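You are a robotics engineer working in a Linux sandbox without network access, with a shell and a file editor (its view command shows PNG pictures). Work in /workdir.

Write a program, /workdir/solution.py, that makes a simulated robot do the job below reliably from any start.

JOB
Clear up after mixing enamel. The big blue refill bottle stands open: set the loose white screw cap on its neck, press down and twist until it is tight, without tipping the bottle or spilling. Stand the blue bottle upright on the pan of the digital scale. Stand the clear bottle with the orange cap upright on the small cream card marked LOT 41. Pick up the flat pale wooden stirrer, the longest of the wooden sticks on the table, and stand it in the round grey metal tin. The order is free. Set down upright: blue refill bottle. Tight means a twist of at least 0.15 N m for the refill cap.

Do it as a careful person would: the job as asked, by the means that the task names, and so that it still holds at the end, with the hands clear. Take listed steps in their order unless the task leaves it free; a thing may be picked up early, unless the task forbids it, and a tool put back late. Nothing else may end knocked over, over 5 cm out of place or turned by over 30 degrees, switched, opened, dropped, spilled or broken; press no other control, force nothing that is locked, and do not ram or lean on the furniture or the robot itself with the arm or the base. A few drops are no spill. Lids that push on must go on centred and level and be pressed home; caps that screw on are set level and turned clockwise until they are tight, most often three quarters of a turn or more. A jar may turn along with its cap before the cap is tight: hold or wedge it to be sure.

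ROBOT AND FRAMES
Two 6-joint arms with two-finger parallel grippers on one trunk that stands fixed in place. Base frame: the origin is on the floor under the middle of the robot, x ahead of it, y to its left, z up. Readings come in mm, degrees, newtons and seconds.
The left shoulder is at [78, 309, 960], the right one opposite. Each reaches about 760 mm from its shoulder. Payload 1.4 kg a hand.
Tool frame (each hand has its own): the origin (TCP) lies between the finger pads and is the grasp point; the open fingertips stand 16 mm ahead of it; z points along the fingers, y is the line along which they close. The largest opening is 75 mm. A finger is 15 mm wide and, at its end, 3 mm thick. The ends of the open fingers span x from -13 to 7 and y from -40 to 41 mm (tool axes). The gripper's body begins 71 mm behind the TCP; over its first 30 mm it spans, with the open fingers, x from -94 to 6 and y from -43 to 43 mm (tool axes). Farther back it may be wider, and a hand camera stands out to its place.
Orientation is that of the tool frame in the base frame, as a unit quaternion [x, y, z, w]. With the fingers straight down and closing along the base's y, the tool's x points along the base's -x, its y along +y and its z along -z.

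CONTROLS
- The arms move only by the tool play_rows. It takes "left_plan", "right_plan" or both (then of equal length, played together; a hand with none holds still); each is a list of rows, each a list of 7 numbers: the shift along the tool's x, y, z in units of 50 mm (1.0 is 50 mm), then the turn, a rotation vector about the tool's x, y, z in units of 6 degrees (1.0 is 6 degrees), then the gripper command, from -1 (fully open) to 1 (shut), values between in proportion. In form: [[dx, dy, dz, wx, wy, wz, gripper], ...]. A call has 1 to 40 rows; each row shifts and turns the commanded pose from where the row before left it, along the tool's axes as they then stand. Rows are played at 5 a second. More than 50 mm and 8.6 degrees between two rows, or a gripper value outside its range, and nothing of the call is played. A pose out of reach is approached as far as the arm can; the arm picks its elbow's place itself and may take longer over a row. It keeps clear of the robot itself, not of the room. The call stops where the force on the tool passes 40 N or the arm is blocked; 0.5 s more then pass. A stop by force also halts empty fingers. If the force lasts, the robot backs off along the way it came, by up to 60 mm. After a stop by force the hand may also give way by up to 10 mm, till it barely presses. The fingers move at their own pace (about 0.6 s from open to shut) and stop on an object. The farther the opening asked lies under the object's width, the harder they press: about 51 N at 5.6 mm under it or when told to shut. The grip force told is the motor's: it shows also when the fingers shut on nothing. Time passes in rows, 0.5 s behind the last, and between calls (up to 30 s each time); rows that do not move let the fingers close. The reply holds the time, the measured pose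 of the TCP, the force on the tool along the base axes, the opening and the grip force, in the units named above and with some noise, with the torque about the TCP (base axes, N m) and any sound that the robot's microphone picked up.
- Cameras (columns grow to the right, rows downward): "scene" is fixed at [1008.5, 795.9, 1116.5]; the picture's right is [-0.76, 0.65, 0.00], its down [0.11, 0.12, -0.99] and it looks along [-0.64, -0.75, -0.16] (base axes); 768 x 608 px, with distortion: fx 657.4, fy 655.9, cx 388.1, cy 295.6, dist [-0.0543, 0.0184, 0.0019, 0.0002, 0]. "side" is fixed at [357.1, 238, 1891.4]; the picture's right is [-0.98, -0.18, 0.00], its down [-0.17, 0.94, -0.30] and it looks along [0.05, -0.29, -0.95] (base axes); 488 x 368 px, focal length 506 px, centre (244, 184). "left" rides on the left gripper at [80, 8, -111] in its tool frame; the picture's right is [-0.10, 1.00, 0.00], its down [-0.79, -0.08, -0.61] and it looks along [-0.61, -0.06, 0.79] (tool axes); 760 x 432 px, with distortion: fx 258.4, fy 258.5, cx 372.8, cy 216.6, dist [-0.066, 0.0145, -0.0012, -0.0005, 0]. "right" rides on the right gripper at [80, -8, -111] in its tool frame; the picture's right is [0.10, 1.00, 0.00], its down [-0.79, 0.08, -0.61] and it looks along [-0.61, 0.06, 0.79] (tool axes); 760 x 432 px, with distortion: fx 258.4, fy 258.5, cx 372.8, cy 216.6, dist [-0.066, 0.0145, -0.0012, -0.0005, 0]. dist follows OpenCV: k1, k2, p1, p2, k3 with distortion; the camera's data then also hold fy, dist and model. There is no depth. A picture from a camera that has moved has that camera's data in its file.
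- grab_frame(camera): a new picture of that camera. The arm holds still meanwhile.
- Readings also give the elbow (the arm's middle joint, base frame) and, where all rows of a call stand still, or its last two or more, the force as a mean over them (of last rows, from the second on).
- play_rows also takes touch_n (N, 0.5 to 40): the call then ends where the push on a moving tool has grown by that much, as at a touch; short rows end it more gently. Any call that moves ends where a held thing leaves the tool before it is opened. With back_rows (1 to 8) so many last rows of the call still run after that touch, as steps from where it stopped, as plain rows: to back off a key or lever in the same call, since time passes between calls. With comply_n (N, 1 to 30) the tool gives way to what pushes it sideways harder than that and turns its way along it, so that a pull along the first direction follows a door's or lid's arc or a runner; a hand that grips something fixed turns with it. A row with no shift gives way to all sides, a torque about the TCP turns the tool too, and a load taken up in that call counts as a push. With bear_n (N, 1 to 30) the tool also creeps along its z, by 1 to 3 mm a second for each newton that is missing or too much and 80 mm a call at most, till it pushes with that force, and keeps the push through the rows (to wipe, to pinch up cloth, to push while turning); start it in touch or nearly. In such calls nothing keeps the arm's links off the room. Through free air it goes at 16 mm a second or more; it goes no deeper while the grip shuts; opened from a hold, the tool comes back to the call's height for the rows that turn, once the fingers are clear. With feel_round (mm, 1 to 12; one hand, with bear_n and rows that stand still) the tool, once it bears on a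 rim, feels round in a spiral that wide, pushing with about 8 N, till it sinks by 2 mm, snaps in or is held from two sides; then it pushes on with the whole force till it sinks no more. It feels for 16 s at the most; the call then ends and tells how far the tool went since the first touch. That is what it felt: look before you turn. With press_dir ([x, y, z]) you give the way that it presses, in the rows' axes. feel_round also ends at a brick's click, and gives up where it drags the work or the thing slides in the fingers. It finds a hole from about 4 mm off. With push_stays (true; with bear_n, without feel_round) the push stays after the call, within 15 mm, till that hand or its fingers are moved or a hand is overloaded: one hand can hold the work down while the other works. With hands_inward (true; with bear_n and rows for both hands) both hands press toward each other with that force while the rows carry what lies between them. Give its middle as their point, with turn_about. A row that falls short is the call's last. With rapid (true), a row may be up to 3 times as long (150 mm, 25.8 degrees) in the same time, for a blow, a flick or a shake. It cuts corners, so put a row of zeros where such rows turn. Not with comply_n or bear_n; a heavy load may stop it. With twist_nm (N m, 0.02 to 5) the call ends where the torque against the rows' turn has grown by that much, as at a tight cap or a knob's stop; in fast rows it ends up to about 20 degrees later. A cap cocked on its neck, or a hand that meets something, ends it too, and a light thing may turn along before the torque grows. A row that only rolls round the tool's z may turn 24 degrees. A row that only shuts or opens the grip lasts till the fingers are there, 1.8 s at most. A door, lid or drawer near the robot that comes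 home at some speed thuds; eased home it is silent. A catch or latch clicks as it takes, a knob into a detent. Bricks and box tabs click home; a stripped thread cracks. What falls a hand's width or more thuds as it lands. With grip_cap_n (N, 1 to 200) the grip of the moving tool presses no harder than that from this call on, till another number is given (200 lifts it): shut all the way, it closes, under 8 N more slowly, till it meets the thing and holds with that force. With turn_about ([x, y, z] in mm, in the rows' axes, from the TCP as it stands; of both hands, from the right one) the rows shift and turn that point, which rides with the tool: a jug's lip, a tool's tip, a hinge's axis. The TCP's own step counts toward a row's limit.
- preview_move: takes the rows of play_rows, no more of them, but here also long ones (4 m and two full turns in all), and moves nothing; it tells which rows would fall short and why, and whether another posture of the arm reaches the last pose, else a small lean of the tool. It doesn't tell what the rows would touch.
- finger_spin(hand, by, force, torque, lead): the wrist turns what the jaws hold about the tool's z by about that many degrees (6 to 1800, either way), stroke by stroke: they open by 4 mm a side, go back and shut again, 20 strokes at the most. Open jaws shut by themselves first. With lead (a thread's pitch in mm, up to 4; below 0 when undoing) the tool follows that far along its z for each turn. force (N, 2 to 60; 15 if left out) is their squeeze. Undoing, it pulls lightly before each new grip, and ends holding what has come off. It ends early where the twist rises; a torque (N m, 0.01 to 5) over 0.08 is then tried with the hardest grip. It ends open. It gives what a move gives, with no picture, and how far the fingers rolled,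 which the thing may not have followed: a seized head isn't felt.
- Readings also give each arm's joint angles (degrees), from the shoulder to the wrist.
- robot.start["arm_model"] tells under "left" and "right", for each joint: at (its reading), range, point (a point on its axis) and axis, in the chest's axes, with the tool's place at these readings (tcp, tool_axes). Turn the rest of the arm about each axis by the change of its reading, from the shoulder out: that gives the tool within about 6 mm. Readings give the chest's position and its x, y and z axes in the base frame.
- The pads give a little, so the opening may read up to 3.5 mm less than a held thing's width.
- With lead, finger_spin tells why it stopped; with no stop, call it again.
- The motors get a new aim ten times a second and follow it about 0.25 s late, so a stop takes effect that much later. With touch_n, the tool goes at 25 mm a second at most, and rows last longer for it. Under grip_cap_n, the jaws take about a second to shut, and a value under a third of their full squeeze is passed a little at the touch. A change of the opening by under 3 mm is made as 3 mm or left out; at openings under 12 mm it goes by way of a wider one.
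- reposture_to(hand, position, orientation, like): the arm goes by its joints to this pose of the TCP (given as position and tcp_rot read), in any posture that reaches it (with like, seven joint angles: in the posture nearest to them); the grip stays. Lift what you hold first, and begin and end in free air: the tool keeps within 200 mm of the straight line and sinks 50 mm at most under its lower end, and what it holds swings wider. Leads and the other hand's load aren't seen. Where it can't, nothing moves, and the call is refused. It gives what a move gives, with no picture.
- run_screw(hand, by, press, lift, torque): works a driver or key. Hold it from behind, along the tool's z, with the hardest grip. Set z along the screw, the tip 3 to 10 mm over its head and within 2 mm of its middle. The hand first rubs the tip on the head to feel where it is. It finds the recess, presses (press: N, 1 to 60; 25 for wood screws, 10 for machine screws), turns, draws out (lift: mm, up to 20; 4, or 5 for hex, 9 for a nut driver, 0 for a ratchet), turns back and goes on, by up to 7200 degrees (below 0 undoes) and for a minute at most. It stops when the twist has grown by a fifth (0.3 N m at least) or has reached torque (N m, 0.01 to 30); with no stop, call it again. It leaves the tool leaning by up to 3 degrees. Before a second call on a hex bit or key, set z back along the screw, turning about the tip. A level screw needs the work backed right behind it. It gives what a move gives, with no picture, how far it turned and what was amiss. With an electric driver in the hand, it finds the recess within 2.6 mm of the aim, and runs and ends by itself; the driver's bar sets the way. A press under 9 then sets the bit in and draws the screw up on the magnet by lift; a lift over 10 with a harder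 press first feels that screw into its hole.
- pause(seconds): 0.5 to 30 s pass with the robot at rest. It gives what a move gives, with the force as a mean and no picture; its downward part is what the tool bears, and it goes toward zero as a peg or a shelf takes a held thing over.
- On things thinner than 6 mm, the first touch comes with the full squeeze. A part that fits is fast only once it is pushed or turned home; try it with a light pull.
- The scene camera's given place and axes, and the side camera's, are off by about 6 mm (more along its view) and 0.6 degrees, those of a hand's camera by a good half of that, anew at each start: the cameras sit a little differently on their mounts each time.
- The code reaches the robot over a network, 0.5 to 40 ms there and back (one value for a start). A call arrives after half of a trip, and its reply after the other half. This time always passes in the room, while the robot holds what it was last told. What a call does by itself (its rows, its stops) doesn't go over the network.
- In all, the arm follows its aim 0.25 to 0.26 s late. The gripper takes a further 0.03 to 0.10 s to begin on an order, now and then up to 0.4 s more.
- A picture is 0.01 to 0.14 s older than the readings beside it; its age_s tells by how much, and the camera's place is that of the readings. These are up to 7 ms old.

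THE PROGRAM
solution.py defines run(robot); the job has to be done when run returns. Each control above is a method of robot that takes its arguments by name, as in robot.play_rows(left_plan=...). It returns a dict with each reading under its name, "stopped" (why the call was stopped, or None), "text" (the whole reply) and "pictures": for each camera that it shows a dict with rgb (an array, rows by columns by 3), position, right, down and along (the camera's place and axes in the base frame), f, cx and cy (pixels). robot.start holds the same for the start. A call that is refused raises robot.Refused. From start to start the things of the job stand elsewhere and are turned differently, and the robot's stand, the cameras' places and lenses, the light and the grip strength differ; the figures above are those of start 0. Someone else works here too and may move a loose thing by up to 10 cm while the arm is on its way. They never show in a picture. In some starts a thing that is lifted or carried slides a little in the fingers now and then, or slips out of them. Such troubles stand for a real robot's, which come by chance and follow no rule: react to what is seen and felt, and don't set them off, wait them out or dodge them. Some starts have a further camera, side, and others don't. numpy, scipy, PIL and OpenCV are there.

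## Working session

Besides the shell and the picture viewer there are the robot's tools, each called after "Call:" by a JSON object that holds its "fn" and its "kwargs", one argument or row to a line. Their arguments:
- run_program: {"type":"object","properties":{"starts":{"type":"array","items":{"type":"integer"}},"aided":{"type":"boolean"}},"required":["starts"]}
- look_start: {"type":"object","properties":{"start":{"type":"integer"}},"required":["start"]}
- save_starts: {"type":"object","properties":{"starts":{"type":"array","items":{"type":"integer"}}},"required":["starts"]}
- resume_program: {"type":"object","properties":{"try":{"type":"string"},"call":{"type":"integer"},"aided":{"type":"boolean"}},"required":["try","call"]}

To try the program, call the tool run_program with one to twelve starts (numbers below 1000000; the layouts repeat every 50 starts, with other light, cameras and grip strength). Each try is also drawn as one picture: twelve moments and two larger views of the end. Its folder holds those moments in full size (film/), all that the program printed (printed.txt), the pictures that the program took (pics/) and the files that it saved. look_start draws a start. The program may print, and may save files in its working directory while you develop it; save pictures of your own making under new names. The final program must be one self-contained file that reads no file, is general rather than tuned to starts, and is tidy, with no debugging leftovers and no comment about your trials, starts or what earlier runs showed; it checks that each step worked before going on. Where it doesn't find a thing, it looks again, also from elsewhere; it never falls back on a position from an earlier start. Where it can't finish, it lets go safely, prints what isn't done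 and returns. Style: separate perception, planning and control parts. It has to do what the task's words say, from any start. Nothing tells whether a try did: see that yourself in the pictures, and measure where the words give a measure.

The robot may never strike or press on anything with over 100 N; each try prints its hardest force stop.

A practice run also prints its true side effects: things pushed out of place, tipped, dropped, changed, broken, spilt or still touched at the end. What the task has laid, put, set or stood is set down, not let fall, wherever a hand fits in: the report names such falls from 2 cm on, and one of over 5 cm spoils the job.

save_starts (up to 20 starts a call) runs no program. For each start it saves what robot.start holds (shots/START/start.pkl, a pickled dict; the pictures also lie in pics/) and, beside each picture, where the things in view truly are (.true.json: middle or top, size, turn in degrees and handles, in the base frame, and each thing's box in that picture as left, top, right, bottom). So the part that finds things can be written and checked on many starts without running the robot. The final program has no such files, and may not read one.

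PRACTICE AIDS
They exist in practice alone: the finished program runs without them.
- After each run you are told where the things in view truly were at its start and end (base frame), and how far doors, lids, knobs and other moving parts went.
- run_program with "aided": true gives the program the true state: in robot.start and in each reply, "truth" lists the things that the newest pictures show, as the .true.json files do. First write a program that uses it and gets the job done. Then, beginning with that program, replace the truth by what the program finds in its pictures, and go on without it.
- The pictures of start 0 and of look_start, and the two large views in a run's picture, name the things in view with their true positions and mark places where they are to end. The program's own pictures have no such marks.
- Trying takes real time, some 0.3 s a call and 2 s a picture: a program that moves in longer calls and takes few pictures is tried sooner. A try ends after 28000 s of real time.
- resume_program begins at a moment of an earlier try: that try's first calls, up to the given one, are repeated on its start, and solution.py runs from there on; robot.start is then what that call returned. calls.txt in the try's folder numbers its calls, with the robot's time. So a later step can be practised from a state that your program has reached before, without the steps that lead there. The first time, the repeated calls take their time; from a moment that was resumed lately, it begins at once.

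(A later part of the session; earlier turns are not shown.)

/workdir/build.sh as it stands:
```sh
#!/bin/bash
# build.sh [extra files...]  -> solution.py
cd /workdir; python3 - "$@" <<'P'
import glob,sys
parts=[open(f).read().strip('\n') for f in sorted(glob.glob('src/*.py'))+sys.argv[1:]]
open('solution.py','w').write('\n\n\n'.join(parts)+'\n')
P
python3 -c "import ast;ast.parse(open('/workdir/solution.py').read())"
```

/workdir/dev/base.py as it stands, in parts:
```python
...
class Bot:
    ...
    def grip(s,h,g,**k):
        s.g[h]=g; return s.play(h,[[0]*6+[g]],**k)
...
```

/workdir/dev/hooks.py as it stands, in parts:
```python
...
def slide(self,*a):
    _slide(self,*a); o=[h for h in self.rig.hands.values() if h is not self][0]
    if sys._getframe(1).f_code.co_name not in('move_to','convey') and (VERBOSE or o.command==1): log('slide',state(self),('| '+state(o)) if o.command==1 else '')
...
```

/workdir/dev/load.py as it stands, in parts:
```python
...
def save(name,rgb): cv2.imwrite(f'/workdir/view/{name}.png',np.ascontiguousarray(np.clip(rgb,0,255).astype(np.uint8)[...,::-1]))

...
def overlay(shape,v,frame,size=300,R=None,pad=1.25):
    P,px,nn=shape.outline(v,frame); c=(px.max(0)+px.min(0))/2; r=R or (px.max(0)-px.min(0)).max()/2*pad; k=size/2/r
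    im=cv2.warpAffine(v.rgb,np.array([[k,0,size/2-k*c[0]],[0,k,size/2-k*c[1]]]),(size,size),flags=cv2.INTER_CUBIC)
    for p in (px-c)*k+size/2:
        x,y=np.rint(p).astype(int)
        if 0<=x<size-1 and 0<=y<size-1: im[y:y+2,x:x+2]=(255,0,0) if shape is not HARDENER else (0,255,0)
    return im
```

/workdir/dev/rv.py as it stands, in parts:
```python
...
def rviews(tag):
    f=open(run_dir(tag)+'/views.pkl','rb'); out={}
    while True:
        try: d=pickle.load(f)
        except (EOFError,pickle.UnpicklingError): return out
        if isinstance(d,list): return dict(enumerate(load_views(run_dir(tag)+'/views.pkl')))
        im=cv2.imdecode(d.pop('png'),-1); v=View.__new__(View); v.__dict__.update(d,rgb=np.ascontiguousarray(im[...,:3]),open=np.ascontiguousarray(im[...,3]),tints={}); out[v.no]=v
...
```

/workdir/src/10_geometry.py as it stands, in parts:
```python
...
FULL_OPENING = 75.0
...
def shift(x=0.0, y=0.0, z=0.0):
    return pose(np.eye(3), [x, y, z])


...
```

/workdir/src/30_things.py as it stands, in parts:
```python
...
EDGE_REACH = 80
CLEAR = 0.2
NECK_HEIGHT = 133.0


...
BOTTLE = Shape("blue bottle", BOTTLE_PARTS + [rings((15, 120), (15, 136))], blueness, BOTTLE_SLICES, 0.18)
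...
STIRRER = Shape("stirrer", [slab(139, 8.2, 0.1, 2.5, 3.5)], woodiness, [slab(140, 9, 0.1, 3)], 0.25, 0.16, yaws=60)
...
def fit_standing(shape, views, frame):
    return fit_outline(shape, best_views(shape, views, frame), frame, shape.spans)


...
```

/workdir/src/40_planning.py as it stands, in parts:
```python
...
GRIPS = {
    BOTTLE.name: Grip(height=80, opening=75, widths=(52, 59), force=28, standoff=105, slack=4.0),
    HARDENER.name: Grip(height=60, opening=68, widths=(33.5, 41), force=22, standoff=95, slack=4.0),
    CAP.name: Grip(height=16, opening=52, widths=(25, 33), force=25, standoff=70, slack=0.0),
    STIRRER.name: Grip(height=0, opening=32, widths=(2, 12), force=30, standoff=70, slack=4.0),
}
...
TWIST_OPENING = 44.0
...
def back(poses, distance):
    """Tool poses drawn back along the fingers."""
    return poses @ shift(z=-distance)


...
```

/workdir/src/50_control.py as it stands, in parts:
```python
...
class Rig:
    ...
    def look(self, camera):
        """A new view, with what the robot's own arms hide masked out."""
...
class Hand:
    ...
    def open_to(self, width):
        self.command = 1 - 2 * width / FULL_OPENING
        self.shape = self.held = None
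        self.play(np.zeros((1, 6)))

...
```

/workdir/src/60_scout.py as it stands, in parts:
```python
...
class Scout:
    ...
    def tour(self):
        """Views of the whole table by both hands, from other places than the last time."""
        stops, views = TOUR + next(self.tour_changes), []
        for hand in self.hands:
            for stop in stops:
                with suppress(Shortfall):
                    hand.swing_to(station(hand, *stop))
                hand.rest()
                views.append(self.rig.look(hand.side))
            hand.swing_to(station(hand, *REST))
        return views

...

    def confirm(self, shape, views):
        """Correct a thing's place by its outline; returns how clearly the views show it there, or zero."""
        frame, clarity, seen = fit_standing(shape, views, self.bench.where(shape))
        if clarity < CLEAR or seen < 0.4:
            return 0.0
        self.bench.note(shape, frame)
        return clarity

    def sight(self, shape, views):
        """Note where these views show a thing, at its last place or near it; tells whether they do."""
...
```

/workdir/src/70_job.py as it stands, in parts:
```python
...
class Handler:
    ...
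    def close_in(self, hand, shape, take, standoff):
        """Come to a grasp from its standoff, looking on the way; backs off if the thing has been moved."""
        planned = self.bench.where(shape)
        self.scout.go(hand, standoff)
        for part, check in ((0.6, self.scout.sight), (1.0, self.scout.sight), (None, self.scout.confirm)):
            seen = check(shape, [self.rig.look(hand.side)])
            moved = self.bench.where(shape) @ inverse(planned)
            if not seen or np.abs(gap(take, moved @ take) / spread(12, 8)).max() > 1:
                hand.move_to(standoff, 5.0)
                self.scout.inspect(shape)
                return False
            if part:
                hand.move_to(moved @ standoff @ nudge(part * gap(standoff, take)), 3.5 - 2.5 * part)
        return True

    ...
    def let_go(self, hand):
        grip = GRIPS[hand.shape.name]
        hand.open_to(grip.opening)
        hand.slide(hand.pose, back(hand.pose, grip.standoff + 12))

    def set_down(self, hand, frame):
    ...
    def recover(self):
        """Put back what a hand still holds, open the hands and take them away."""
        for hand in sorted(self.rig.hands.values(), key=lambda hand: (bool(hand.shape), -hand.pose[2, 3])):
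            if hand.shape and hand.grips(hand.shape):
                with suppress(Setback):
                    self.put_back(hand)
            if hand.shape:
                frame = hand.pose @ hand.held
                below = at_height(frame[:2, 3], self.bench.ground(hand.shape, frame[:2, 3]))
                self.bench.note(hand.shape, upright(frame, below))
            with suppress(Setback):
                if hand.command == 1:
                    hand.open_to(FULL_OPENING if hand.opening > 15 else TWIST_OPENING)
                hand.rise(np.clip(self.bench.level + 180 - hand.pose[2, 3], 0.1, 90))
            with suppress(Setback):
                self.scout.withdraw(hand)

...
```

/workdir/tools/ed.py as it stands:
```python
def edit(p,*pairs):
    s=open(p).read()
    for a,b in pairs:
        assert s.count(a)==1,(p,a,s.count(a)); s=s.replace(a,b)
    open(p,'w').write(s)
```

Call:
{"fn": "run_program", "kwargs": {
  "starts": [5103,5204,5306,5407,5508,5609,5710,5811,5912,6013,6115,6216],
  "aided": true
}}

```text
start 5103: the program ran to its end; ended at 682 s after 590 calls; force stops 0; side effects: none; picture: runs/035_start5103/film.png
truly, at the start (base frame, mm): blue refill bottle middle [429.0, 273.0, 826.0], turned -178.0 degrees; digital scale pan top [512.0, 80.0, 778.0], turned 90.0 degrees; hardener bottle middle [419.0, -174.0, 814.0], turned -86.0 degrees; lot card middle [306.0, 54.0, 760.0], turned 48.0 degrees; wooden stirrer middle [520.0, -230.0, 762.0], turned 90.0 degrees; stick tin middle [520.0, -92.0, 795.0], turned 112.0 degrees; bottle cap middle [419.0, -174.0, 864.0], turned -86.0 degrees; bottle cap middle [565.0, 480.0, 852.0], turned 90.0 degrees; black enamel bottle middle [565.0, 480.0, 808.0], turned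 90.0 degrees; refill cap middle [490.0, 290.0, 768.0], turned 90.0 degrees; digital scale middle [530.0, 80.0, 769.0], turned 90.0 degrees; bottle cap middle [620.0, 425.0, 852.0], turned 90.0 degrees; bottle cap middle [625.0, 535.0, 852.0], turned 90.0 degrees; yellow enamel bottle middle [620.0, 425.0, 808.0], turned 90.0 degrees; white enamel bottle middle [625.0, 535.0, 808.0], turned 90.0 degrees
truly, at the end (base frame, mm): blue refill bottle middle [512.0, 82.0, 844.0], turned 166.0 degrees; digital scale pan top [512.0, 80.0, 778.0], turned 90.0 degrees; hardener bottle middle [305.0, 54.0, 815.0], turned -49.0 degrees; lot card middle [306.0, 54.0, 760.0], turned 48.0 degrees; wooden stirrer middle [518.0, -96.0, 834.0], turned 0.0 degrees; stick tin middle [520.0, -92.0, 795.0], turned 112.0 degrees; bottle cap middle [565.0, 480.0, 852.0], turned 90.0 degrees; black enamel bottle middle [565.0, 480.0, 808.0], turned 90.0 degrees; bottle cap middle [620.0, 425.0, 852.0], turned 90.0 degrees; bottle cap middle [305.0, 54.0, 865.0], turned -49.0 degrees
truly, parts that move: digital scale tare button slides from 0 (shut) to 2 (open) mm: -0 at the start, -0 to -0 on the way, -0 at the end; spray button slides from 0 (shut) to 5 (open) mm: -0 at the start, -0 to -0 on the way, -0 at the end
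Setback: the blue bottle has slipped out of the fingers.
The job is done.

start 5204: the program ran to its end; ended at 677 s after 635 calls; force stops 0; side effects: none; picture: runs/035_start5204/film.png
truly, at the start (base frame, mm): blue refill bottle middle [469.0, 331.0, 826.0], turned -66.0 degrees; digital scale pan top [612.0, 80.0, 778.0], turned 90.0 degrees; hardener bottle middle [578.0, -196.0, 814.0], turned 177.0 degrees; lot card middle [434.0, 47.0, 760.0], turned 175.0 degrees; wooden stirrer middle [620.0, -230.0, 762.0], turned 90.0 degrees; stick tin middle [633.0, -57.0, 795.0], turned 152.0 degrees; bottle cap middle [578.0, -196.0, 864.0], turned 177.0 degrees
truly, at the end (base frame, mm): blue refill bottle middle [618.0, 80.0, 844.0], turned -92.0 degrees; digital scale pan top [612.0, 80.0, 778.0], turned 90.0 degrees; hardener bottle middle [435.0, 52.0, 815.0], turned -151.0 degrees; lot card middle [434.0, 47.0, 760.0], turned 175.0 degrees; wooden stirrer middle [616.0, -63.0, 832.0], turned 3.0 degrees; stick tin middle [633.0, -57.0, 795.0], turned 152.0 degrees
truly, parts that move: digital scale tare button slides from 0 (shut) to 2 (open) mm: -0 at the start, -0 to -0 on the way, -0 at the end; spray button slides from 0 (shut) to 5 (open) mm: -0 at the start, -0 to -0 on the way, -0 at the end
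The job is done.

start 5306: the program ran to its end; ended at 627 s after 542 calls; force stops 0; side effects: none; picture: runs/035_start5306/film.png
truly, at the start (base frame, mm): blue refill bottle middle [478.0, 317.0, 826.0], turned 16.0 degrees; digital scale pan top [612.0, 80.0, 778.0], turned 90.0 degrees; hardener bottle middle [608.0, -99.0, 814.0], turned -122.0 degrees; lot card middle [413.0, -58.0, 760.0], turned 146.0 degrees; wooden stirrer middle [620.0, -230.0, 762.0], turned 90.0 degrees; stick tin middle [720.0, -123.0, 795.0], turned 29.0 degrees; bottle cap middle [608.0, -99.0, 864.0], turned -122.0 degrees
truly, at the end (base frame, mm): blue refill bottle middle [615.0, 79.0, 844.0], turned -7.0 degrees; digital scale pan top [612.0, 80.0, 778.0], turned 90.0 degrees; hardener bottle middle [419.0, -51.0, 815.0], turned -109.0 degrees; lot card middle [413.0, -58.0, 760.0], turned 146.0 degrees; wooden stirrer middle [733.0, -112.0, 825.0], turned -47.0 degrees; stick tin middle [720.0, -123.0, 795.0], turned 29.0 degrees
truly, parts that move: digital scale tare button slides from 0 (shut) to 2 (open) mm: -0 at the start, -0 to -0 on the way, -0 at the end; spray button slides from 0 (shut) to 5 (open) mm: -0 at the start, -0 to -0 on the way, -0 at the end
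The job is done.

start 5407: the program ran to its end; ended at 651 s after 552 calls; force stops 0; side effects: none; picture: runs/035_start5407/film.png
truly, at the start (base frame, mm): blue refill bottle middle [444.0, 310.0, 826.0], turned -142.0 degrees; digital scale pan top [562.0, 80.0, 778.0], turned 90.0 degrees; hardener bottle middle [378.0, -154.0, 814.0], turned -44.0 degrees; lot card middle [349.0, 69.0, 760.0], turned -17.0 degrees; wooden stirrer middle [570.0, -230.0, 762.0], turned 90.0 degrees; stick tin middle [689.0, -116.0, 795.0], turned 72.0 degrees; bottle cap middle [378.0, -154.0, 864.0], turned -44.0 degrees; bottle cap middle [615.0, 480.0, 852.0], turned 90.0 degrees; black enamel bottle middle [615.0, 480.0, 808.0], turned 90.0 degrees; digital scale middle [580.0, 80.0, 769.0], turned 90.0 degrees; refill cap middle [540.0, 290.0, 768.0], turned 90.0 degrees
truly, at the end (base frame, mm): blue refill bottle middle [565.0, 76.0, 844.0], turned -163.0 degrees; digital scale pan top [562.0, 80.0, 778.0], turned 90.0 degrees; hardener bottle middle [350.0, 73.0, 815.0], turned -20.0 degrees; lot card middle [349.0, 69.0, 760.0], turned -17.0 degrees; wooden stirrer middle [688.0, -114.0, 834.0], turned -105.0 degrees; stick tin middle [689.0, -116.0, 795.0], turned 72.0 degrees; bottle cap middle [615.0, 480.0, 852.0], turned 90.0 degrees; bottle cap middle [350.0, 73.0, 865.0], turned -20.0 degrees
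truly, parts that move: digital scale tare button slides from 0 (shut) to 2 (open) mm: -0 at the start, -0 to -0 on the way, -0 at the end; spray button slides from 0 (shut) to 5 (open) mm: -0 at the start, -0 to -0 on the way, -0 at the end
The job is done.

start 5508: the program ran to its end; ended at 674 s after 591 calls; force stops 0; side effects: none; picture: runs/035_start5508/film.png
truly, at the start (base frame, mm): blue refill bottle middle [601.0, 202.0, 826.0], turned 14.0 degrees; digital scale pan top [562.0, 30.0, 778.0], turned 90.0 degrees; hardener bottle middle [353.0, -152.0, 814.0], turned -58.0 degrees; lot card middle [390.0, -20.0, 760.0], turned 158.0 degrees; wooden stirrer middle [570.0, -280.0, 762.0], turned 90.0 degrees; stick tin middle [705.0, -135.0, 795.0], turned -72.0 degrees; bottle cap middle [353.0, -152.0, 864.0], turned -58.0 degrees; refill cap middle [540.0, 240.0, 768.0], turned 90.0 degrees; digital scale middle [580.0, 30.0, 769.0], turned 90.0 degrees
truly, at the end (base frame, mm): blue refill bottle middle [565.0, 26.0, 844.0], turned -5.0 degrees; digital scale pan top [562.0, 30.0, 778.0], turned 90.0 degrees; hardener bottle middle [390.0, -17.0, 815.0], turned -44.0 degrees; lot card middle [390.0, -20.0, 760.0], turned 158.0 degrees; wooden stirrer middle [721.0, -137.0, 824.0], turned -98.0 degrees; stick tin middle [705.0, -135.0, 795.0], turned -72.0 degrees; bottle cap middle [615.0, 430.0, 852.0], turned 90.0 degrees; black enamel bottle middle [615.0, 430.0, 808.0], turned 90.0 degrees
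truly, parts that move: digital scale tare button slides from 0 (shut) to 2 (open) mm: -0 at the start, -0 to -0 on the way, -0 at the end; spray button slides from 0 (shut) to 5 (open) mm: -0 at the start, -0 to -0 on the way, -0 at the end
The job is done.

start 5609: the program ran to its end; ended at 641 s after 554 calls; force stops 0; side effects: none; picture: runs/035_start5609/film.png
truly, at the start (base frame, mm): blue refill bottle middle [450.0, 332.0, 826.0], turned 81.0 degrees; digital scale pan top [612.0, 80.0, 778.0], turned 90.0 degrees; hardener bottle middle [376.0, -68.0, 814.0], turned 162.0 degrees; lot card middle [509.0, -151.0, 760.0], turned 111.0 degrees; wooden stirrer middle [620.0, -230.0, 762.0], turned 90.0 degrees; stick tin middle [710.0, -66.0, 795.0], turned 138.0 degrees; bottle cap middle [376.0, -68.0, 864.0], turned 162.0 degrees
truly, at the end (base frame, mm): blue refill bottle middle [616.0, 79.0, 844.0], turned 55.0 degrees; digital scale pan top [612.0, 80.0, 778.0], turned 90.0 degrees; hardener bottle middle [511.0, -151.0, 815.0], turned 144.0 degrees; lot card middle [509.0, -151.0, 760.0], turned 111.0 degrees; wooden stirrer middle [708.0, -65.0, 834.0], turned -92.0 degrees; stick tin middle [710.0, -66.0, 795.0], turned 138.0 degrees; bottle cap middle [511.0, -151.0, 865.0], turned 144.0 degrees
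truly, parts that move: digital scale tare button slides from 0 (shut) to 2 (open) mm: -0 at the start, -0 to -0 on the way, -0 at the end; spray button slides from 0 (shut) to 5 (open) mm: -0 at the start, -0 to -0 on the way, -0 at the end
The job is done.

start 5710: the program ran to its end; ended at 605 s after 536 calls; force stops 0; side effects: none; picture: runs/035_start5710/film.png
truly, at the start (base frame, mm): blue refill bottle middle [607.0, 208.0, 826.0], turned -45.0 degrees; digital scale pan top [562.0, 30.0, 778.0], turned 90.0 degrees; hardener bottle middle [437.0, -215.0, 814.0], turned -119.0 degrees; lot card middle [376.0, -26.0, 760.0], turned 168.0 degrees; wooden stirrer middle [570.0, -280.0, 762.0], turned 90.0 degrees; stick tin middle [683.0, -227.0, 795.0], turned -75.0 degrees; bottle cap middle [437.0, -215.0, 864.0], turned -119.0 degrees; bottle cap middle [615.0, 430.0, 852.0], turned 90.0 degrees; black enamel bottle middle [615.0, 430.0, 808.0], turned 90.0 degrees; refill cap middle [540.0, 240.0, 768.0], turned 90.0 degrees; digital scale middle [580.0, 30.0, 769.0], turned 90.0 degrees; bottle cap middle [675.0, 485.0, 852.0], turned 90.0 degrees; bottle cap middle [670.0, 375.0, 852.0], turned 90.0 degrees
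truly, at the end (base frame, mm): blue refill bottle middle [562.0, 27.0, 844.0], turned -63.0 degrees; digital scale pan top [562.0, 30.0, 778.0], turned 90.0 degrees; hardener bottle middle [377.0, -25.0, 815.0], turned -91.0 degrees; lot card middle [376.0, -26.0, 760.0], turned 168.0 degrees; wooden stirrer middle [667.0, -228.0, 827.0], turned -167.0 degrees; stick tin middle [683.0, -227.0, 795.0], turned -75.0 degrees; bottle cap middle [615.0, 430.0, 852.0], turned 90.0 degrees; black enamel bottle middle [615.0, 430.0, 808.0], turned 90.0 degrees
truly, parts that move: digital scale tare button slides from 0 (shut) to 2 (open) mm: -0 at the start, -0 to -0 on the way, -0 at the end; spray button slides from 0 (shut) to 5 (open) mm: -0 at the start, -0 to -0 on the way, -0 at the end
The job is done.

start 5811: the program ran to its end; ended at 623 s after 539 calls; force stops 0; side effects: none; picture: runs/035_start5811/film.png
truly, at the start (base frame, mm): blue refill bottle middle [495.0, 167.0, 826.0], turned 1.0 degrees; digital scale pan top [562.0, 30.0, 778.0], turned 90.0 degrees; hardener bottle middle [533.0, -213.0, 814.0], turned 147.0 degrees; lot card middle [368.0, -61.0, 760.0], turned 27.0 degrees; wooden stirrer middle [570.0, -280.0, 762.0], turned 90.0 degrees; stick tin middle [703.0, -206.0, 795.0], turned -6.0 degrees; bottle cap middle [533.0, -213.0, 864.0], turned 147.0 degrees; bottle cap middle [615.0, 430.0, 852.0], turned 90.0 degrees; black enamel bottle middle [615.0, 430.0, 808.0], turned 90.0 degrees; refill cap middle [540.0, 240.0, 768.0], turned 90.0 degrees; digital scale middle [580.0, 30.0, 769.0], turned 90.0 degrees; bottle cap middle [675.0, 485.0, 852.0], turned 90.0 degrees; bottle cap middle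 [670.0, 375.0, 852.0], turned 90.0 degrees
truly, at the end (base frame, mm): blue refill bottle middle [563.0, 27.0, 844.0], turned -12.0 degrees; digital scale pan top [562.0, 30.0, 778.0], turned 90.0 degrees; hardener bottle middle [370.0, -59.0, 815.0], turned 173.0 degrees; lot card middle [368.0, -61.0, 760.0], turned 27.0 degrees; wooden stirrer middle [699.0, -205.0, 834.0], turned -120.0 degrees; stick tin middle [703.0, -206.0, 795.0], turned -6.0 degrees; bottle cap middle [615.0, 430.0, 852.0], turned 90.0 degrees; black enamel bottle middle [615.0, 430.0, 808.0], turned 90.0 degrees
truly, parts that move: digital scale tare button slides from 0 (shut) to 2 (open) mm: -0 at the start, -0 to -0 on the way, -0 at the end; spray button slides from 0 (shut) to 5 (open) mm: -0 at the start, -0 to -0 on the way, -0 at the end
The job is done.

start 5912: the program ran to its end; ended at 558 s after 470 calls; force stops 0; side effects: none; picture: runs/035_start5912/film.png
truly, at the start (base frame, mm): blue refill bottle middle [419.0, 220.0, 826.0], turned 132.0 degrees; digital scale pan top [562.0, -20.0, 778.0], turned 90.0 degrees; hardener bottle middle [372.0, -279.0, 814.0], turned -13.0 degrees; lot card middle [350.0, -118.0, 760.0], turned 23.0 degrees; wooden stirrer middle [570.0, -330.0, 762.0], turned 90.0 degrees; stick tin middle [646.0, -257.0, 795.0], turned 4.0 degrees; bottle cap middle [372.0, -279.0, 864.0], turned -13.0 degrees; bottle cap middle [615.0, 380.0, 852.0], turned 90.0 degrees; digital scale middle [580.0, -20.0, 769.0], turned 90.0 degrees; black enamel bottle middle [615.0, 380.0, 808.0], turned 90.0 degrees; bottle cap middle [675.0, 435.0, 852.0], turned 90.0 degrees; refill cap middle [540.0, 190.0, 768.0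], turned 90.0 degrees; bottle cap middle [670.0, 325.0, 852.0], turned 90.0 degrees
truly, at the end (base frame, mm): blue refill bottle middle [563.0, -24.0, 844.0], turned 96.0 degrees; digital scale pan top [562.0, -20.0, 778.0], turned 90.0 degrees; hardener bottle middle [348.0, -119.0, 815.0], turned 16.0 degrees; lot card middle [350.0, -118.0, 760.0], turned 23.0 degrees; wooden stirrer middle [638.0, -242.0, 824.0], turned -150.0 degrees; stick tin middle [646.0, -257.0, 795.0], turned 4.0 degrees; bottle cap middle [348.0, -119.0, 865.0], turned 16.0 degrees; bottle cap middle [615.0, 380.0, 852.0], turned 90.0 degrees
truly, parts that move: spray button slides from 0 (shut) to 5 (open) mm: -0 at the start, -0 to -0 on the way, -0 at the end; digital scale tare button slides from 0 (shut) to 2 (open) mm: -0 at the start, -0 to -0 on the way, -0 at the end
The job is done.

start 6013: the program ran to its end; ended at 609 s after 507 calls; force stops 0; side effects: none; picture: runs/035_start6013/film.png
truly, at the start (base frame, mm): blue refill bottle middle [390.0, 81.0, 826.0], turned -18.0 degrees; digital scale pan top [562.0, -20.0, 778.0], turned 90.0 degrees; hardener bottle middle [527.0, -261.0, 814.0], turned 90.0 degrees; lot card middle [410.0, -244.0, 760.0], turned 13.0 degrees; wooden stirrer middle [570.0, -330.0, 762.0], turned 90.0 degrees; stick tin middle [679.0, -242.0, 795.0], turned 135.0 degrees; bottle cap middle [527.0, -261.0, 864.0], turned 90.0 degrees; bottle cap middle [615.0, 380.0, 852.0], turned 90.0 degrees; black enamel bottle middle [615.0, 380.0, 808.0], turned 90.0 degrees; bottle cap middle [675.0, 435.0, 852.0], turned 90.0 degrees; refill cap middle [540.0, 190.0, 768.0], turned 90.0 degrees; bottle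 cap middle [670.0, 325.0, 852.0], turned 90.0 degrees; digital scale middle [580.0, -20.0, 769.0], turned 90.0 degrees; white enamel bottle middle [675.0, 435.0, 808.0], turned 90.0 degrees; yellow enamel bottle middle [670.0, 325.0, 808.0], turned 90.0 degrees
truly, at the end (base frame, mm): blue refill bottle middle [565.0, -20.0, 844.0], turned -38.0 degrees; digital scale pan top [562.0, -20.0, 778.0], turned 90.0 degrees; hardener bottle middle [414.0, -242.0, 815.0], turned 94.0 degrees; lot card middle [410.0, -244.0, 760.0], turned 13.0 degrees; wooden stirrer middle [662.0, -230.0, 832.0], turned -122.0 degrees; stick tin middle [679.0, -242.0, 795.0], turned 135.0 degrees; bottle cap middle [414.0, -242.0, 865.0], turned 94.0 degrees; bottle cap middle [615.0, 380.0, 852.0], turned 90.0 degrees
truly, parts that move: spray button slides from 0 (shut) to 5 (open) mm: -0 at the start, -0 to -0 on the way, -0 at the end; digital scale tare button slides from 0 (shut) to 2 (open) mm: -0 at the start, -0 to -0 on the way, -0 at the end
Setback: the right arm fell short by 5.0 mm and 0.0 degrees.
The job is done.

start 6115: the program ran to its end; ended at 550 s after 467 calls; force stops 0; side effects: none; picture: runs/035_start6115/film.png
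truly, at the start (base frame, mm): blue refill bottle middle [404.0, 164.0, 826.0], turned 179.0 degrees; digital scale pan top [612.0, 30.0, 778.0], turned 90.0 degrees; hardener bottle middle [385.0, -282.0, 814.0], turned -64.0 degrees; lot card middle [401.0, 43.0, 760.0], turned -161.0 degrees; wooden stirrer middle [620.0, -280.0, 762.0], turned 90.0 degrees; stick tin middle [648.0, -134.0, 795.0], turned -172.0 degrees; bottle cap middle [385.0, -282.0, 864.0], turned -64.0 degrees; bottle cap middle [665.0, 430.0, 852.0], turned 90.0 degrees
truly, at the end (base frame, mm): blue refill bottle middle [613.0, 28.0, 844.0], turned 171.0 degrees; digital scale pan top [612.0, 30.0, 778.0], turned 90.0 degrees; hardener bottle middle [401.0, 45.0, 815.0], turned -22.0 degrees; lot card middle [401.0, 43.0, 760.0], turned -161.0 degrees; wooden stirrer middle [643.0, -149.0, 827.0], turned -151.0 degrees; stick tin middle [648.0, -134.0, 795.0], turned -172.0 degrees
truly, parts that move: digital scale tare button slides from 0 (shut) to 2 (open) mm: -0 at the start, -0 to -0 on the way, -0 at the end; spray button slides from 0 (shut) to 5 (open) mm: -0 at the start, -0 to -0 on the way, -0 at the end
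The job is done.

start 6216: the program ran to its end; ended at 555 s after 443 calls; force stops 0; side effects: none; picture: runs/035_start6216/film.png
truly, at the start (base frame, mm): blue refill bottle middle [321.0, 138.0, 826.0], turned 148.0 degrees; digital scale pan top [512.0, 30.0, 778.0], turned 90.0 degrees; hardener bottle middle [325.0, -176.0, 814.0], turned 146.0 degrees; lot card middle [300.0, -46.0, 760.0], turned -180.0 degrees; wooden stirrer middle [520.0, -280.0, 762.0], turned 90.0 degrees; stick tin middle [620.0, -147.0, 795.0], turned 99.0 degrees; bottle cap middle [325.0, -176.0, 864.0], turned 146.0 degrees; bottle cap middle [565.0, 430.0, 852.0], turned 90.0 degrees; black enamel bottle middle [565.0, 430.0, 808.0], turned 90.0 degrees; digital scale middle [530.0, 30.0, 769.0], turned 90.0 degrees; bottle cap middle [625.0, 485.0, 852.0], turned 90.0 degrees; refill cap middle [490.0, 240.0, 768.0], turned 90.0 degrees; bottle cap middle [620.0, 375.0, 852.0], turned 90.0 degrees; white enamel bottle middle [625.0, 485.0, 808.0], turned 90.0 degrees; yellow enamel bottle middle [620.0, 375.0, 808.0], turned 90.0 degrees
truly, at the end (base frame, mm): blue refill bottle middle [513.0, 29.0, 844.0], turned 142.0 degrees; digital scale pan top [512.0, 30.0, 778.0], turned 90.0 degrees; hardener bottle middle [301.0, -45.0, 815.0], turned 167.0 degrees; lot card middle [300.0, -46.0, 760.0], turned -180.0 degrees; wooden stirrer middle [619.0, -143.0, 834.0], turned -135.0 degrees; stick tin middle [620.0, -147.0, 795.0], turned 99.0 degrees; bottle cap middle [565.0, 430.0, 852.0], turned 90.0 degrees; black enamel bottle middle [565.0, 430.0, 808.0], turned 90.0 degrees; bottle cap middle [625.0, 485.0, 852.0], turned 90.0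 degrees; bottle cap middle [620.0, 375.0, 852.0], turned 90.0 degrees; bottle cap middle [301.0, -45.0, 865.0], turned 167.0 degrees
truly, parts that move: digital scale tare button slides from 0 (shut) to 2 (open) mm: -0 at the start, -0 to -0 on the way, -0 at the end; spray button slides from 0 (shut) to 5 (open) mm: -0 at the start, -0 to -0 on the way, -0 at the end
The job is done.
```

```bash
cd /workdir; cp -r src bak/src_035; python3 tools/sl.py 035 | grep -v END | cut -c1-420
```

```text
035_start5103 
  close_bottle stand blue bottle f # **! move_to the blue bottle has slipped out of the fingers** recover 
  put_away clear held4.7/3@0.35 held1.2/0@0.29 low-2 
  put_away stirrer sc0.2 cf0.03/1.0 SHIFTED stirrer (v38) 77.47 MOVED sc0.2 low1 held1.5/0@0.25 in_tin v47 0.72  review stirrer in_tin v48 0.52  review clear 
  close_bottle SHIFTED blue (v50) 12.71 stand blue bottle f # held2.1/0@0.35 low-1 seat_cap held1.0/0@0.36 low9 held0.6/0@0.36 low-1 tighten_cap stroke(n18 0.06) stroke(n16 0.07 0.24 0.28 0.26 0.60) capz121.4 t1 
  put_away blue held27.3/2@0.33 held0.6/0@0.35 low1 review blue review stirrer in_tin v98 0.54  review clear recover 
035_start5204 
  close_bottle stand blue bottle f # held1.4/0@0.28 low-1 seat_cap held3.0/0@0.20 low10 held2.4/0@0.18 low9 held2.1/0@0.20 low9 held1.5/0@0.17 low9 held1.5/0@0.19 low-1 tighten_cap stroke(n18 0.08) stroke(n16 0.14 0.21 0.27 0.35 0.46) capz119.9 t0 **! stick_move no arm finds room to move the stirrer** **! stick_move no arm finds room to move the stirrer** 
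  put_away blue cf0.17/0.8 MOVED cf0.20/0.7 held1.3/0@0.32 cf0.22/0.9 low-1 
  put_away clear held2.1/0@0.24 low-1 
  put_away stirrer sc3.7 low-0 held2.1/0@0.30 in_tin v100 0.75  review blue review stirrer in_tin v102 0.44  review clear recover 
035_start5306 
  close_bottle stand blue bottle f # held1.2/0@0.40 low-1 seat_cap held1.6/0@0.31 low-2 tighten_cap stroke(n18 0.06) stroke(n16 0.11 0.22 0.27 0.28 0.51) capz119.3 t0 
  put_away stirrer sc5.8 cf0.03/1.0 SHIFTED stirrer (v49) 95.89 MOVED sc5.5 low-0 lay low-0 low-1 held3.1/0@0.33 in_tin v62 0.31  
  put_away clear held4.1/0@0.31 low-1 SHIFTED clear (v74) 8.01 
  put_away blue held0.6/0@0.33 low-1 review blue review stirrer in_tin v89 0.55  review clear recover 
035_start5407 
  close_bottle stand blue bottle f # held0.7/0@0.42 low-2 seat_cap held2.7/0@0.23 low-1 tighten_cap stroke(n18 0.06) stroke(n16 0.11 0.24 0.26 0.29 0.53) capz120.2 t2 
  put_away blue held0.6/0@0.35 low-1 
  put_away stirrer sc5.4 low2 lay low-0 low0 held1.7/0@0.34 in_tin v72 1.12  
  put_away clear held0.2/0@0.19 held1.5/0@0.23 low-0 review blue cf0.22/0.6 review stirrer in_tin v86 0.87  review clear recover 
035_start5508 
  close_bottle stand blue bottle f # held0.5/0@0.40 low-1 seat_cap held1.2/0@0.27 low7 held1.4/0@0.22 low8 held2.3/0@0.27 low-3 tighten_cap stroke(n18 0.04) stroke(n17 0.23 0.26 0.27 0.37 0.57) capz120.0 t1 
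  put_away blue held0.6/0@0.39 low-1 
  put_away stirrer sc5.1 low1 lay low1 low4 held1.0/0@0.31 in_tin v77 0.66  
  put_away clear held1.1/0@0.28 low-1 review blue review stirrer in_tin v90 0.62  review clear recover 
035_start5609 
  close_bottle stand blue bottle f # held0.6/0@0.39 low0 seat_cap held1.0/0@0.38 low-1 tighten_cap stroke(n18 0.04) stroke(n15 0.05 0.06 0.20 0.27 0.51) capz119.6 t1 **! stick_move no arm finds room to move the stirrer** **! stick_move no arm finds room to move the stirrer** 
  put_away blue cf0.23/1.0 held0.9/0@0.42 low-1 
  put_away stirrer sc7.4 low1 lay low-0 low-1 held2.1/0@0.32 in_tin v72 1.07  
  put_away clear held1.8/0@0.25 low-1 review blue review stirrer in_tin v85 0.67  review clear recover 
035_start5710 
  close_bottle stand blue bottle f # held1.0/0@0.34 low-1 seat_cap held0.4/0@0.24 low9 held0.9/0@0.24 low9 held0.7/0@0.28 low-1 tighten_cap stroke(n18 0.04) stroke(n15 0.07 0.14 0.18 0.30 0.59) capz119.8 t2 
  put_away blue held0.9/0@0.31 low-1 
  put_away clear held0.7/0@0.24 low-2 
  put_away stirrer sc3.6 low-0 held8.2/2@0.29 in_tin v84 0.98  review blue review stirrer in_tin v86 0.47  review clear recover 
035_start5811 
  close_bottle stand blue bottle f # held0.7/0@0.36 low-1 seat_cap held0.9/0@0.20 low8 held1.2/0@0.19 low-1 tighten_cap stroke(n18 0.06) stroke(n16 0.15 0.23 0.29 0.31 0.58) capz119.2 t0 
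  put_away blue held1.1/0@0.34 low-0 
  put_away clear held3.2/0@0.23 low1 
  put_away stirrer sc5.2 low-0 lay low-0 low0 held2.6/0@0.29 in_tin v85 1.14  review blue review stirrer in_tin v87 0.75  review clear recover 
035_start5912 
  close_bottle stand blue bottle f # held0.6/0@0.41 low-1 seat_cap held1.9/0@0.20 low0 tighten_cap stroke(n18 0.04) stroke(n16 0.12 0.19 0.27 0.29 0.68) capz119.9 t1 
  put_away clear held0.6/0@0.34 low-1 
  put_away stirrer sc1.6 cf0.03/1.0 SHIFTED stirrer (v59) 82.69 MOVED sc1.6 low-2 held1.8/0@0.34 in_tin v68 0.89  
  put_away blue held1.0/0@0.34 low-0 review blue review stirrer in_tin v83 0.38  review clear recover 
035_start6013 
  close_bottle seat_cap held1.1/0@0.31 low8 held0.8/0@0.32 low9 held0.4/0@0.34 low-1 tighten_cap stroke(n18 0.05) stroke(n16 0.10 0.21 0.23 0.32 0.55) capz120.0 t0 
  put_away clear held2.0/0@0.30 low-3 
  put_away stirrer sc2.4 low-0 held1.9/0@0.42 *SHORT (right hand out of reach, approached as far as the arm can: row 10 (row 10: the arm can't take that pose* **! let_go the right arm fell short by 5.0 mm and 0.0 degrees** recover 
  put_away blue cf0.19/0.8 MOVED cf0.19/0.8 MOVED cf0.19/0.8 MOVED cf0.20/0.8 held0.6/0@0.35 low0 review blue review stirrer in_tin v84 0.24  in_tin v85 0.84  review clear recover 
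035_start6115 
  close_bottle seat_cap held3.6/2@0.33 low8 held0.4/0@0.35 low-1 tighten_cap stroke(n18 0.05) stroke(n15 0.01 0.13 0.19 0.25 0.59) capz121.1 t1 
  put_away blue held1.7/0@0.45 low0 
  put_away clear held1.1/0@0.28 low0 
  put_away stirrer sc1.7 low-2 held1.2/0@0.36 in_tin v76 0.88  review blue review stirrer in_tin v78 0.29  in_tin v79 0.81  review clear recover 
035_start6216 
  close_bottle stand blue bottle f # held0.3/0@0.42 low0 seat_cap held1.4/0@0.26 low-1 tighten_cap stroke(n18 0.05) stroke(n16 0.11 0.17 0.21 0.30 0.46) capz120.7 t1 
  put_away stirrer sc2.1 low-2 held1.7/0@0.41 in_tin v54 0.95  
  put_away blue held0.6/0@0.41 low-1 
  put_away clear held1.7/0@0.28 low-1 review blue review stirrer in_tin v79 0.72  review clear recover 
```

```bash
cd /workdir && awk '/> put_away blue/{f=1} f{print} /< pick/{if(f) exit}' runs/035_start6013/log.txt | grep "fit blue\|close_in" | cut -c1-200 | head -8; awk '/> put_away blue/{f=1} f{print} /< pick/{if(f) exit}' runs/035_start5204/log.txt | grep "fit blue\|close_in" | cut -c1-200 | head -5
```

```text
   > close_in right blue bottle <387.8 78.0 839.3|19.1 22.2 y-131> <353.4 38.4 930.3|19.1 22.2 y-131> #371 t456 c42
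    fit blue bottle (v60) <387.8 78.0 759.3|0.0 0.0 y0> -> <387.0 78.2 759.3|0.0 0.0 y0> 0.39 1.00 TRUE [390.0, 80.0, 826.0] tilt 0 yaw -17.0
    fit blue bottle (v61) <387.0 78.2 759.3|0.0 0.0 y0> -> <387.9 79.1 759.3|0.0 0.0 y0> 0.29 1.00 TRUE [390.0, 80.0, 826.0] tilt 0 yaw -17.0
    fit blue bottle (v62) <387.9 79.1 759.3|0.0 0.0 y0> -> <386.2 77.4 759.3|0.0 0.0 y0> 0.19 0.75 TRUE [390.0, 80.0, 826.0] tilt 0 yaw -17.0
     fit blue bottle (v63) <387.9 79.1 759.3|0.0 0.0 y0> -> <386.0 77.9 759.3|0.0 0.0 y0> 0.34 1.00 TRUE [390.0, 80.0, 826.0] tilt 0 yaw -17.0
   < close_in = False 
   > close_in right blue bottle <386.0 77.9 839.3|19.1 22.2 y-131> <351.8 38.2 930.3|19.1 22.2 y-131> #386 t480 c43
    fit blue bottle (v64) <386.0 77.9 759.3|0.0 0.0 y0> -> <387.4 78.5 759.3|0.0 0.0 y0> 0.39 1.00 TRUE [390.0, 80.0, 826.0] tilt 0 yaw -17.0
   > close_in left blue bottle <405.8 -86.2 839.4|25.4 -28.6 y132> <360.8 -35.9 919.8|25.4 -28.6 y132> #413 t434 c37
    fit blue bottle (v61) <405.8 -86.2 759.4|0.0 0.0 y-48> -> <405.3 -88.5 759.4|0.0 0.0 y-48> 0.32 1.00 TRUE [406.0, -85.0, 826.0] tilt 0 yaw -118.0
    fit blue bottle (v62) <405.3 -88.5 759.4|0.0 0.0 y-48> -> <404.3 -87.1 759.4|0.0 0.0 y-48> 0.26 1.00 TRUE [406.0, -85.0, 826.0] tilt 0 yaw -118.0
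    fit blue bottle (v63) <404.3 -87.1 759.4|0.0 0.0 y-48> -> <403.8 -86.7 759.4|0.0 0.0 y-48> 0.17 0.77 TRUE [406.0, -85.0, 826.0] tilt 0 yaw -118.0
     fit blue bottle (v64) <404.3 -87.1 759.4|0.0 0.0 y-48> -> <404.8 -86.1 759.4|0.0 0.0 y-48> 0.33 1.00 TRUE [406.0, -85.0, 826.0] tilt 0 yaw -118.0
```

```bash
cd /workdir && cat > /tmp/t.py <<'E'
import sys; sys.path.insert(0,'dev')
from rv import *
ims=[]
for run,n,f in (('035_start6013',62,(386.2,77.4,759.3)),('035_start5204',63,(403.8,-86.7,759.4))):
    v=rviews(run)[n]; fr,c,s=fit_standing(BOTTLE,[v],shift(*f)); ims.append(overlay(BOTTLE,v,fr,500,pad=1.2))
save('a',np.hstack(ims))
E
python3 /tmp/t.py
```

```text
(no output)
```

View /workdir/view/a.png

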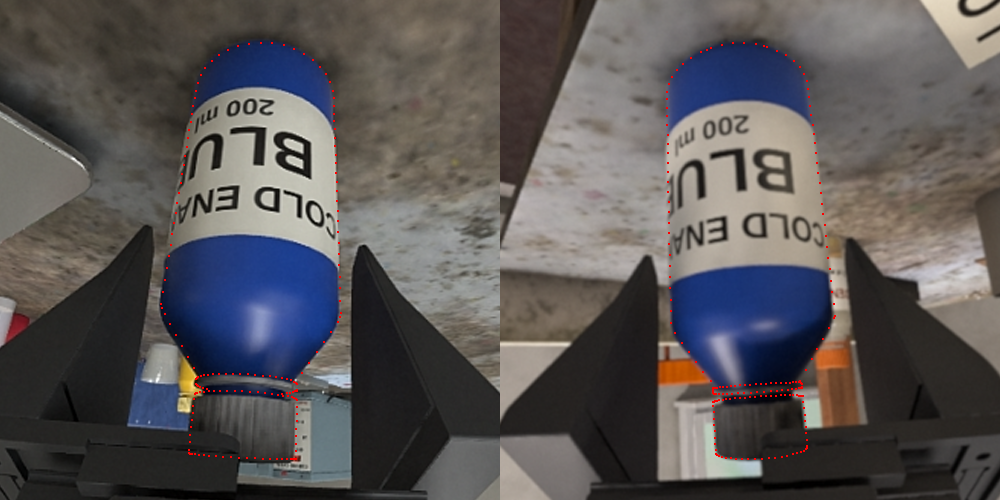

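```bash
cd /workdir && cat > /tmp/e.py <<'E'
import sys,re; sys.path.insert(0,'tools')
from ed import edit
edit('src/30_things.py',('CLEAR = 0.2\n','CLEAR = 0.2\nFAINT = 0.13\n'))
edit('src/60_scout.py',('def confirm(self, shape, views):','def confirm(self, shape, views, least_clarity=CLEAR):'),
('if clarity < CLEAR or seen < 0.4:','if clarity < least_clarity or seen < 0.4:'))
edit('src/70_job.py',('''        for part, check in ((0.6, self.scout.sight), (1.0, self.scout.sight), (None, self.scout.confirm)):
            seen = check(shape, [self.rig.look(hand.side)])
''','''        for part in (0.6, 1.0, None):
            views = [self.rig.look(hand.side)]
            seen = self.scout.sight(shape, views) if part else self.scout.confirm(shape, views, FAINT)
'''))
E
python3 /tmp/e.py && grep -n -B22 -A12 "! let_go" runs/035_start6013/log.txt | cut -c1-210; grep -n "held blue\|carried\|< lower\|> carry" runs/035_start5103/log.txt | tail -22 | cut -c1-200
```

```text
317-    slide <515.0 -332.9 775.7|16.0 -0.1 y-180> F[2, 0, 7] M[-0.09, 0.18, 0.0] w32.0/0 
318-    slide <514.8 -333.1 776.6|16.0 -0.1 y-180> F[-1, 0, 2] M[-0.09, 0.04, 0.0] w32.0/0 
319-   < lower <515.1 -332.8 775.8|16.1 0.0 y-180> = -0.07 <514.8 -333.1 776.6|16.0 -0.1 y-180> F[-1, 0, 2] M[-0.09, 0.04, 0.0] w32.0/0
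320-   < shut stirrer 30 = None <516.0 -333.5 776.3|16.2 0.1 y-180> F[-4, 1, 2] M[-0.02, 0.03, -0.01] w8.0/37
321-   < move_to <516.0 -333.5 796.3|16.2 0.1 y-180> 4.00 = None <513.2 -333.6 793.5|15.4 0.0 y-180> F[0, 1, -2] M[-0.01, -0.03, -0.04] w8.0/37
322-  < pick = (right <514.5 -333.8 776.7|16.0 0.0 y-180> None 2.41) 
323-  > withdraw left #346 t406 c40
324-  < move_to <651.3 -241.0 974.7|30.6 -54.6 y-83> 2.50 = None <652.7 -241.1 972.6|30.6 -54.6 y-83> F[1, 0, 2] M[-0.03, 0.1, 0.06] w8.0/38
325-  > watch left [ 678.5 -245.   869.3] 45.00 -2.62 #350 t418 c40
326-   look left v55  TRUE [668.0, -251.0, 920.0] tilt 173 yaw -150.0
327-  < watch = (v55) 
328-  look right v56  TRUE [668.0, -251.0, 920.0] tilt 173 yaw -150.0
329-  held stirrer (v55 v56 v57 v58) <667.9 -255.1 920.7|-30.1 59.9 y29> -> <667.3 -256.5 921.8|-30.1 59.9 y29> 0.42 (0.42 0.42 0.42 0.37 0.42) TRUE [668.0, -251.0, 920.0] tilt 173 yaw -150.0
330-  > inspect tin (v55 v56 v57 v58) #356 t424 c41
331-   fit tin (v57 v55) <678.5 -245.0 759.3|0.0 0.0 y0> -> <678.5 -245.0 759.3|0.0 0.0 y0> 0.47 2.00 TRUE [679.0, -242.0, 795.0] tilt 0 yaw 135.0
332-  < inspect = (v55 v56 v57 v58) 
333-  > withdraw left #356 t424 c41
334-  < move_to <651.3 -241.0 974.7|30.6 -54.6 y-83> = None <650.0 -241.3 976.6|30.4 -54.6 y-82> F[-5, -4, 0] M[0.06, 0.02, 0.03] w8.0/38
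335-  < move_to <660.3 -235.8 890.3|30.6 -54.6 y-83> = None <660.6 -235.7 890.4|30.8 -54.4 y-83> F[-2, 0, 0] M[0.04, 0.06, 0.04] w8.0/37
336-  > let_go right #362 t435 c41
337-   < open_to 32 = None <661.2 -235.4 890.7|30.9 -54.3 y-84> F[0, 1, 1] M[0.08, 0.02, 0.01] w31.8/0
338-   SHORT (right hand out of reach, approached as far as the arm can: row 10 (row 10: the arm can't take that pose from this posture; short by 5.0 mm and 0.0 degrees))
339:  ! let_go the right arm fell short by 5.0 mm and 0.0 degrees
340- ! stirrer_to_tin the right arm fell short by 5.0 mm and 0.0 degrees
341-! put_away the right arm fell short by 5.0 mm and 0.0 degrees
342-> recover #364 t438 c41
343- slide <224.9 455.8 1014.5|2.9 1.8 y-136> F[0, -1, 0] M[-0.01, -0.02, -0.03] w44.4/0 
344- > withdraw left #365 t439 c41
345- slide <620.0 -176.2 947.5|30.5 -54.6 y-83> F[2, -1, 0] M[0.04, 0.06, 0.04] w31.8/0 
346- > withdraw right #366 t441 c41
347-> put_away blue bottle #367 t449 c41
348- > inspect scale #367 t449 c41
349-  > watch right [577.8 -22.7 768.1] #367 t449 c41
350-   look right v59 
351-  < watch = (v59) 
337:   carried left 47 48 51 49 <430.2 112.3 829.3|14.0 -6.6 y153> F[-3, 2, 1] M[0.01, 0.04, -0.03] w28.6/20
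338:   carried left 50 55 67 83 <425.2 101.4 863.0|12.8 -6.4 y152> F[-3, 2, -3] M[-0.02, -0.05, -0.02] w28.6/21
339:   carried left 98 111 125 138 <425.1 101.2 918.3|12.8 -6.4 y152> F[1, 0, -2] M[-0.04, -0.02, -0.03] w28.6/21
340:   carried left 152 157 160 159 <416.2 65.8 939.4|13.4 -8.1 y147> F[-3, 3, -2] M[-0.05, -0.01, -0.05] w28.6/21
341:   carried left 157 155 154 154 <399.9 18.8 933.6|12.4 -9.5 y140> F[-3, 4, -1] M[0.04, 0.04, -0.05] w28.6/21
342:   carried left 153 153 154 153 <385.8 -30.5 933.4|11.3 -10.6 y134> F[-5, 7, -2] M[0.0, -0.03, 0.0] w28.6/21
343:   carried left 154 153 153 <378.3 -54.7 932.8|10.9 -11.2 y132> F[-8, 10, -4] M[-0.06, -0.04, -0.06] w28.6/20
367:  < lower <377.7 -56.2 904.3|9.9 -11.0 y132> 12.00 = 9.13 <376.6 -56.5 913.8|10.3 -11.5 y132> F[2, 0, 0] M[-0.05, -0.08, -0.06] w28.6/21
390:  < lower <378.1 -56.5 903.9|9.9 -11.1 y132> 12.00 = -0.56 <378.2 -57.3 904.0|10.2 -11.5 y131> F[-6, 6, -1] M[-0.02, 0.0, 0.0] w28.6/21
502:  > carry left [510.2  78.5 779.1] #529 t618 c54
505:   held blue bottle (v89) <381.6 -62.5 782.7|-0.2 0.4 y-48> -> <380.3 -60.8 783.4|-0.2 0.4 y-48> 0.30 (0.30 0.31 0.31 0.14 0.29) TRUE [382.0, -59.0, 848.0] tilt 0 yaw 145.0
506:   carried left 23 28 37 39 <390.3 -46.7 876.5|13.3 -14.5 y134> F[0, 0, -5] M[-0.06, -0.07, 0.06] w53.8/24
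508:   held blue bottle (v90) <390.8 -48.9 800.3|-0.1 0.4 y-46> -> <389.6 -47.0 801.3|-0.1 0.4 y-46> 0.32 (0.32 0.32 0.30 0.15 0.29) TRUE [392.0, -45.0, 866.0] tilt 0 yaw 147.0
509:   carried left 39 39 39 39 <421.8 -12.7 876.2|14.6 -13.1 y140> F[-1, 0, -4] M[-0.01, 0.0, 0.06] w53.8/24
511:   held blue bottle (v91) <423.3 -14.1 800.8|0.0 0.5 y-41> -> <421.9 -12.3 801.8|0.0 0.5 y-41> 0.37 (0.37 0.36 0.37 0.16 0.32) TRUE [425.0, -11.0, 866.0] tilt 0 yaw 153.0
512:   carried left 40 45 45 44 <456.1 20.8 881.5|16.4 -12.9 y146> F[0, -1, -2] M[-0.01, 0.09, -0.01] w53.8/25
514:   held blue bottle (v92) <458.2 16.6 806.6|-0.7 2.0 y-35> -> <452.6 20.1 780.1|1.1 0.8 y-35> 0.33 (0.18 0.20 0.21 0.21 0.33) TRUE [456.0, 23.0, 845.0] tilt 1 yaw 157.0
516:   carried left 42 42 39 39 <489.2 54.1 902.7|17.6 -11.3 y151> F[1, 0, -3] M[-0.08, -0.04, -0.06] w53.8/25
518:   held blue bottle (v93) <486.8 55.6 800.4|1.1 0.9 y-29> -> <487.2 54.4 799.4|1.1 0.9 y-29> 0.30 (0.30 0.31 0.29 0.28 0.31) TRUE [490.0, 58.0, 865.0] tilt 1 yaw 163.0
519:   carried left 38 38 39 <507.1 73.7 902.4|18.0 -10.5 y154> F[-7, 2, -4] M[-0.03, -0.08, 0.0] w53.8/24
525:  held blue bottle (v94 v95) <503.6 79.8 798.8|1.9 -0.3 y-26> -> <503.2 79.8 798.4|1.9 -0.3 y-26> 0.35 (0.35 0.34 0.34 0.35 0.34) TRUE [508.0, 81.0, 863.0] tilt 1 yaw 166.0
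542:   < lower <511.9 77.3 881.6|19.2 -9.4 y154> = 1.17 <511.2 77.3 883.5|19.4 -9.5 y154> F[-5, 2, -5] M[-0.03, -0.06, 0.03] w53.8/24
```

```bash
cd /workdir && cat > /tmp/e.py <<'E'
import sys,re; sys.path.insert(0,'tools')
from ed import edit
edit('src/70_job.py',('''        hand.slide(hand.pose, back(hand.pose, grip.standoff + 12))
''','''        with suppress(Shortfall):
            hand.slide(hand.pose, back(hand.pose, grip.standoff + 12))
'''),('hand.open_to(FULL_OPENING if hand.opening > 15 else TWIST_OPENING)','hand.open_to(FULL_OPENING if hand.opening > 15 else GRIPS[STIRRER.name].opening)'))
E
python3 /tmp/e.py && ./build.sh dev/hooks.py && diff -r bak/src_035 src; awk 'length>120' src/*.py | wc -l; head -5 runs/035_start6216/calls.txt | cut -c1-200; ls runs/035_start6216; du -sh runs; df -h . | tail -1
```

```text
diff -r bak/src_035/30_things.py src/30_things.py
6a7
> FAINT = 0.13
diff -r bak/src_035/60_scout.py src/60_scout.py
108c108
<     def confirm(self, shape, views):
---
>     def confirm(self, shape, views, least_clarity=CLEAR):
111c111
<         if clarity < CLEAR or seen < 0.4:
---
>         if clarity < least_clarity or seen < 0.4:
diff -r bak/src_035/70_job.py src/70_job.py
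16,17c16,18
<         for part, check in ((0.6, self.scout.sight), (1.0, self.scout.sight), (None, self.scout.confirm)):
<             seen = check(shape, [self.rig.look(hand.side)])
---
>         for part in (0.6, 1.0, None):
>             views = [self.rig.look(hand.side)]
>             seen = self.scout.sight(shape, views) if part else self.scout.confirm(shape, views, FAINT)
61c62,63
<         hand.slide(hand.pose, back(hand.pose, grip.standoff + 12))
---
>         with suppress(Shortfall):
>             hand.slide(hand.pose, back(hand.pose, grip.standoff + 12))
108c110
<                     hand.open_to(FULL_OPENING if hand.opening > 15 else TWIST_OPENING)
---
>                     hand.open_to(FULL_OPENING if hand.opening > 15 else GRIPS[STIRRER.name].opening)
0
1 2.6 s play_rows
2 5.9 s play_rows
3 7.4 s play_rows
4 8.3 s play_rows
5 8.4 s grab_frame
calls.txt
film
film.png
log.txt
pics
printed.txt
solution.py
state.pkl
views.pkl
11G	runs
/dev/vda        252G   14G   68G  17% /
```

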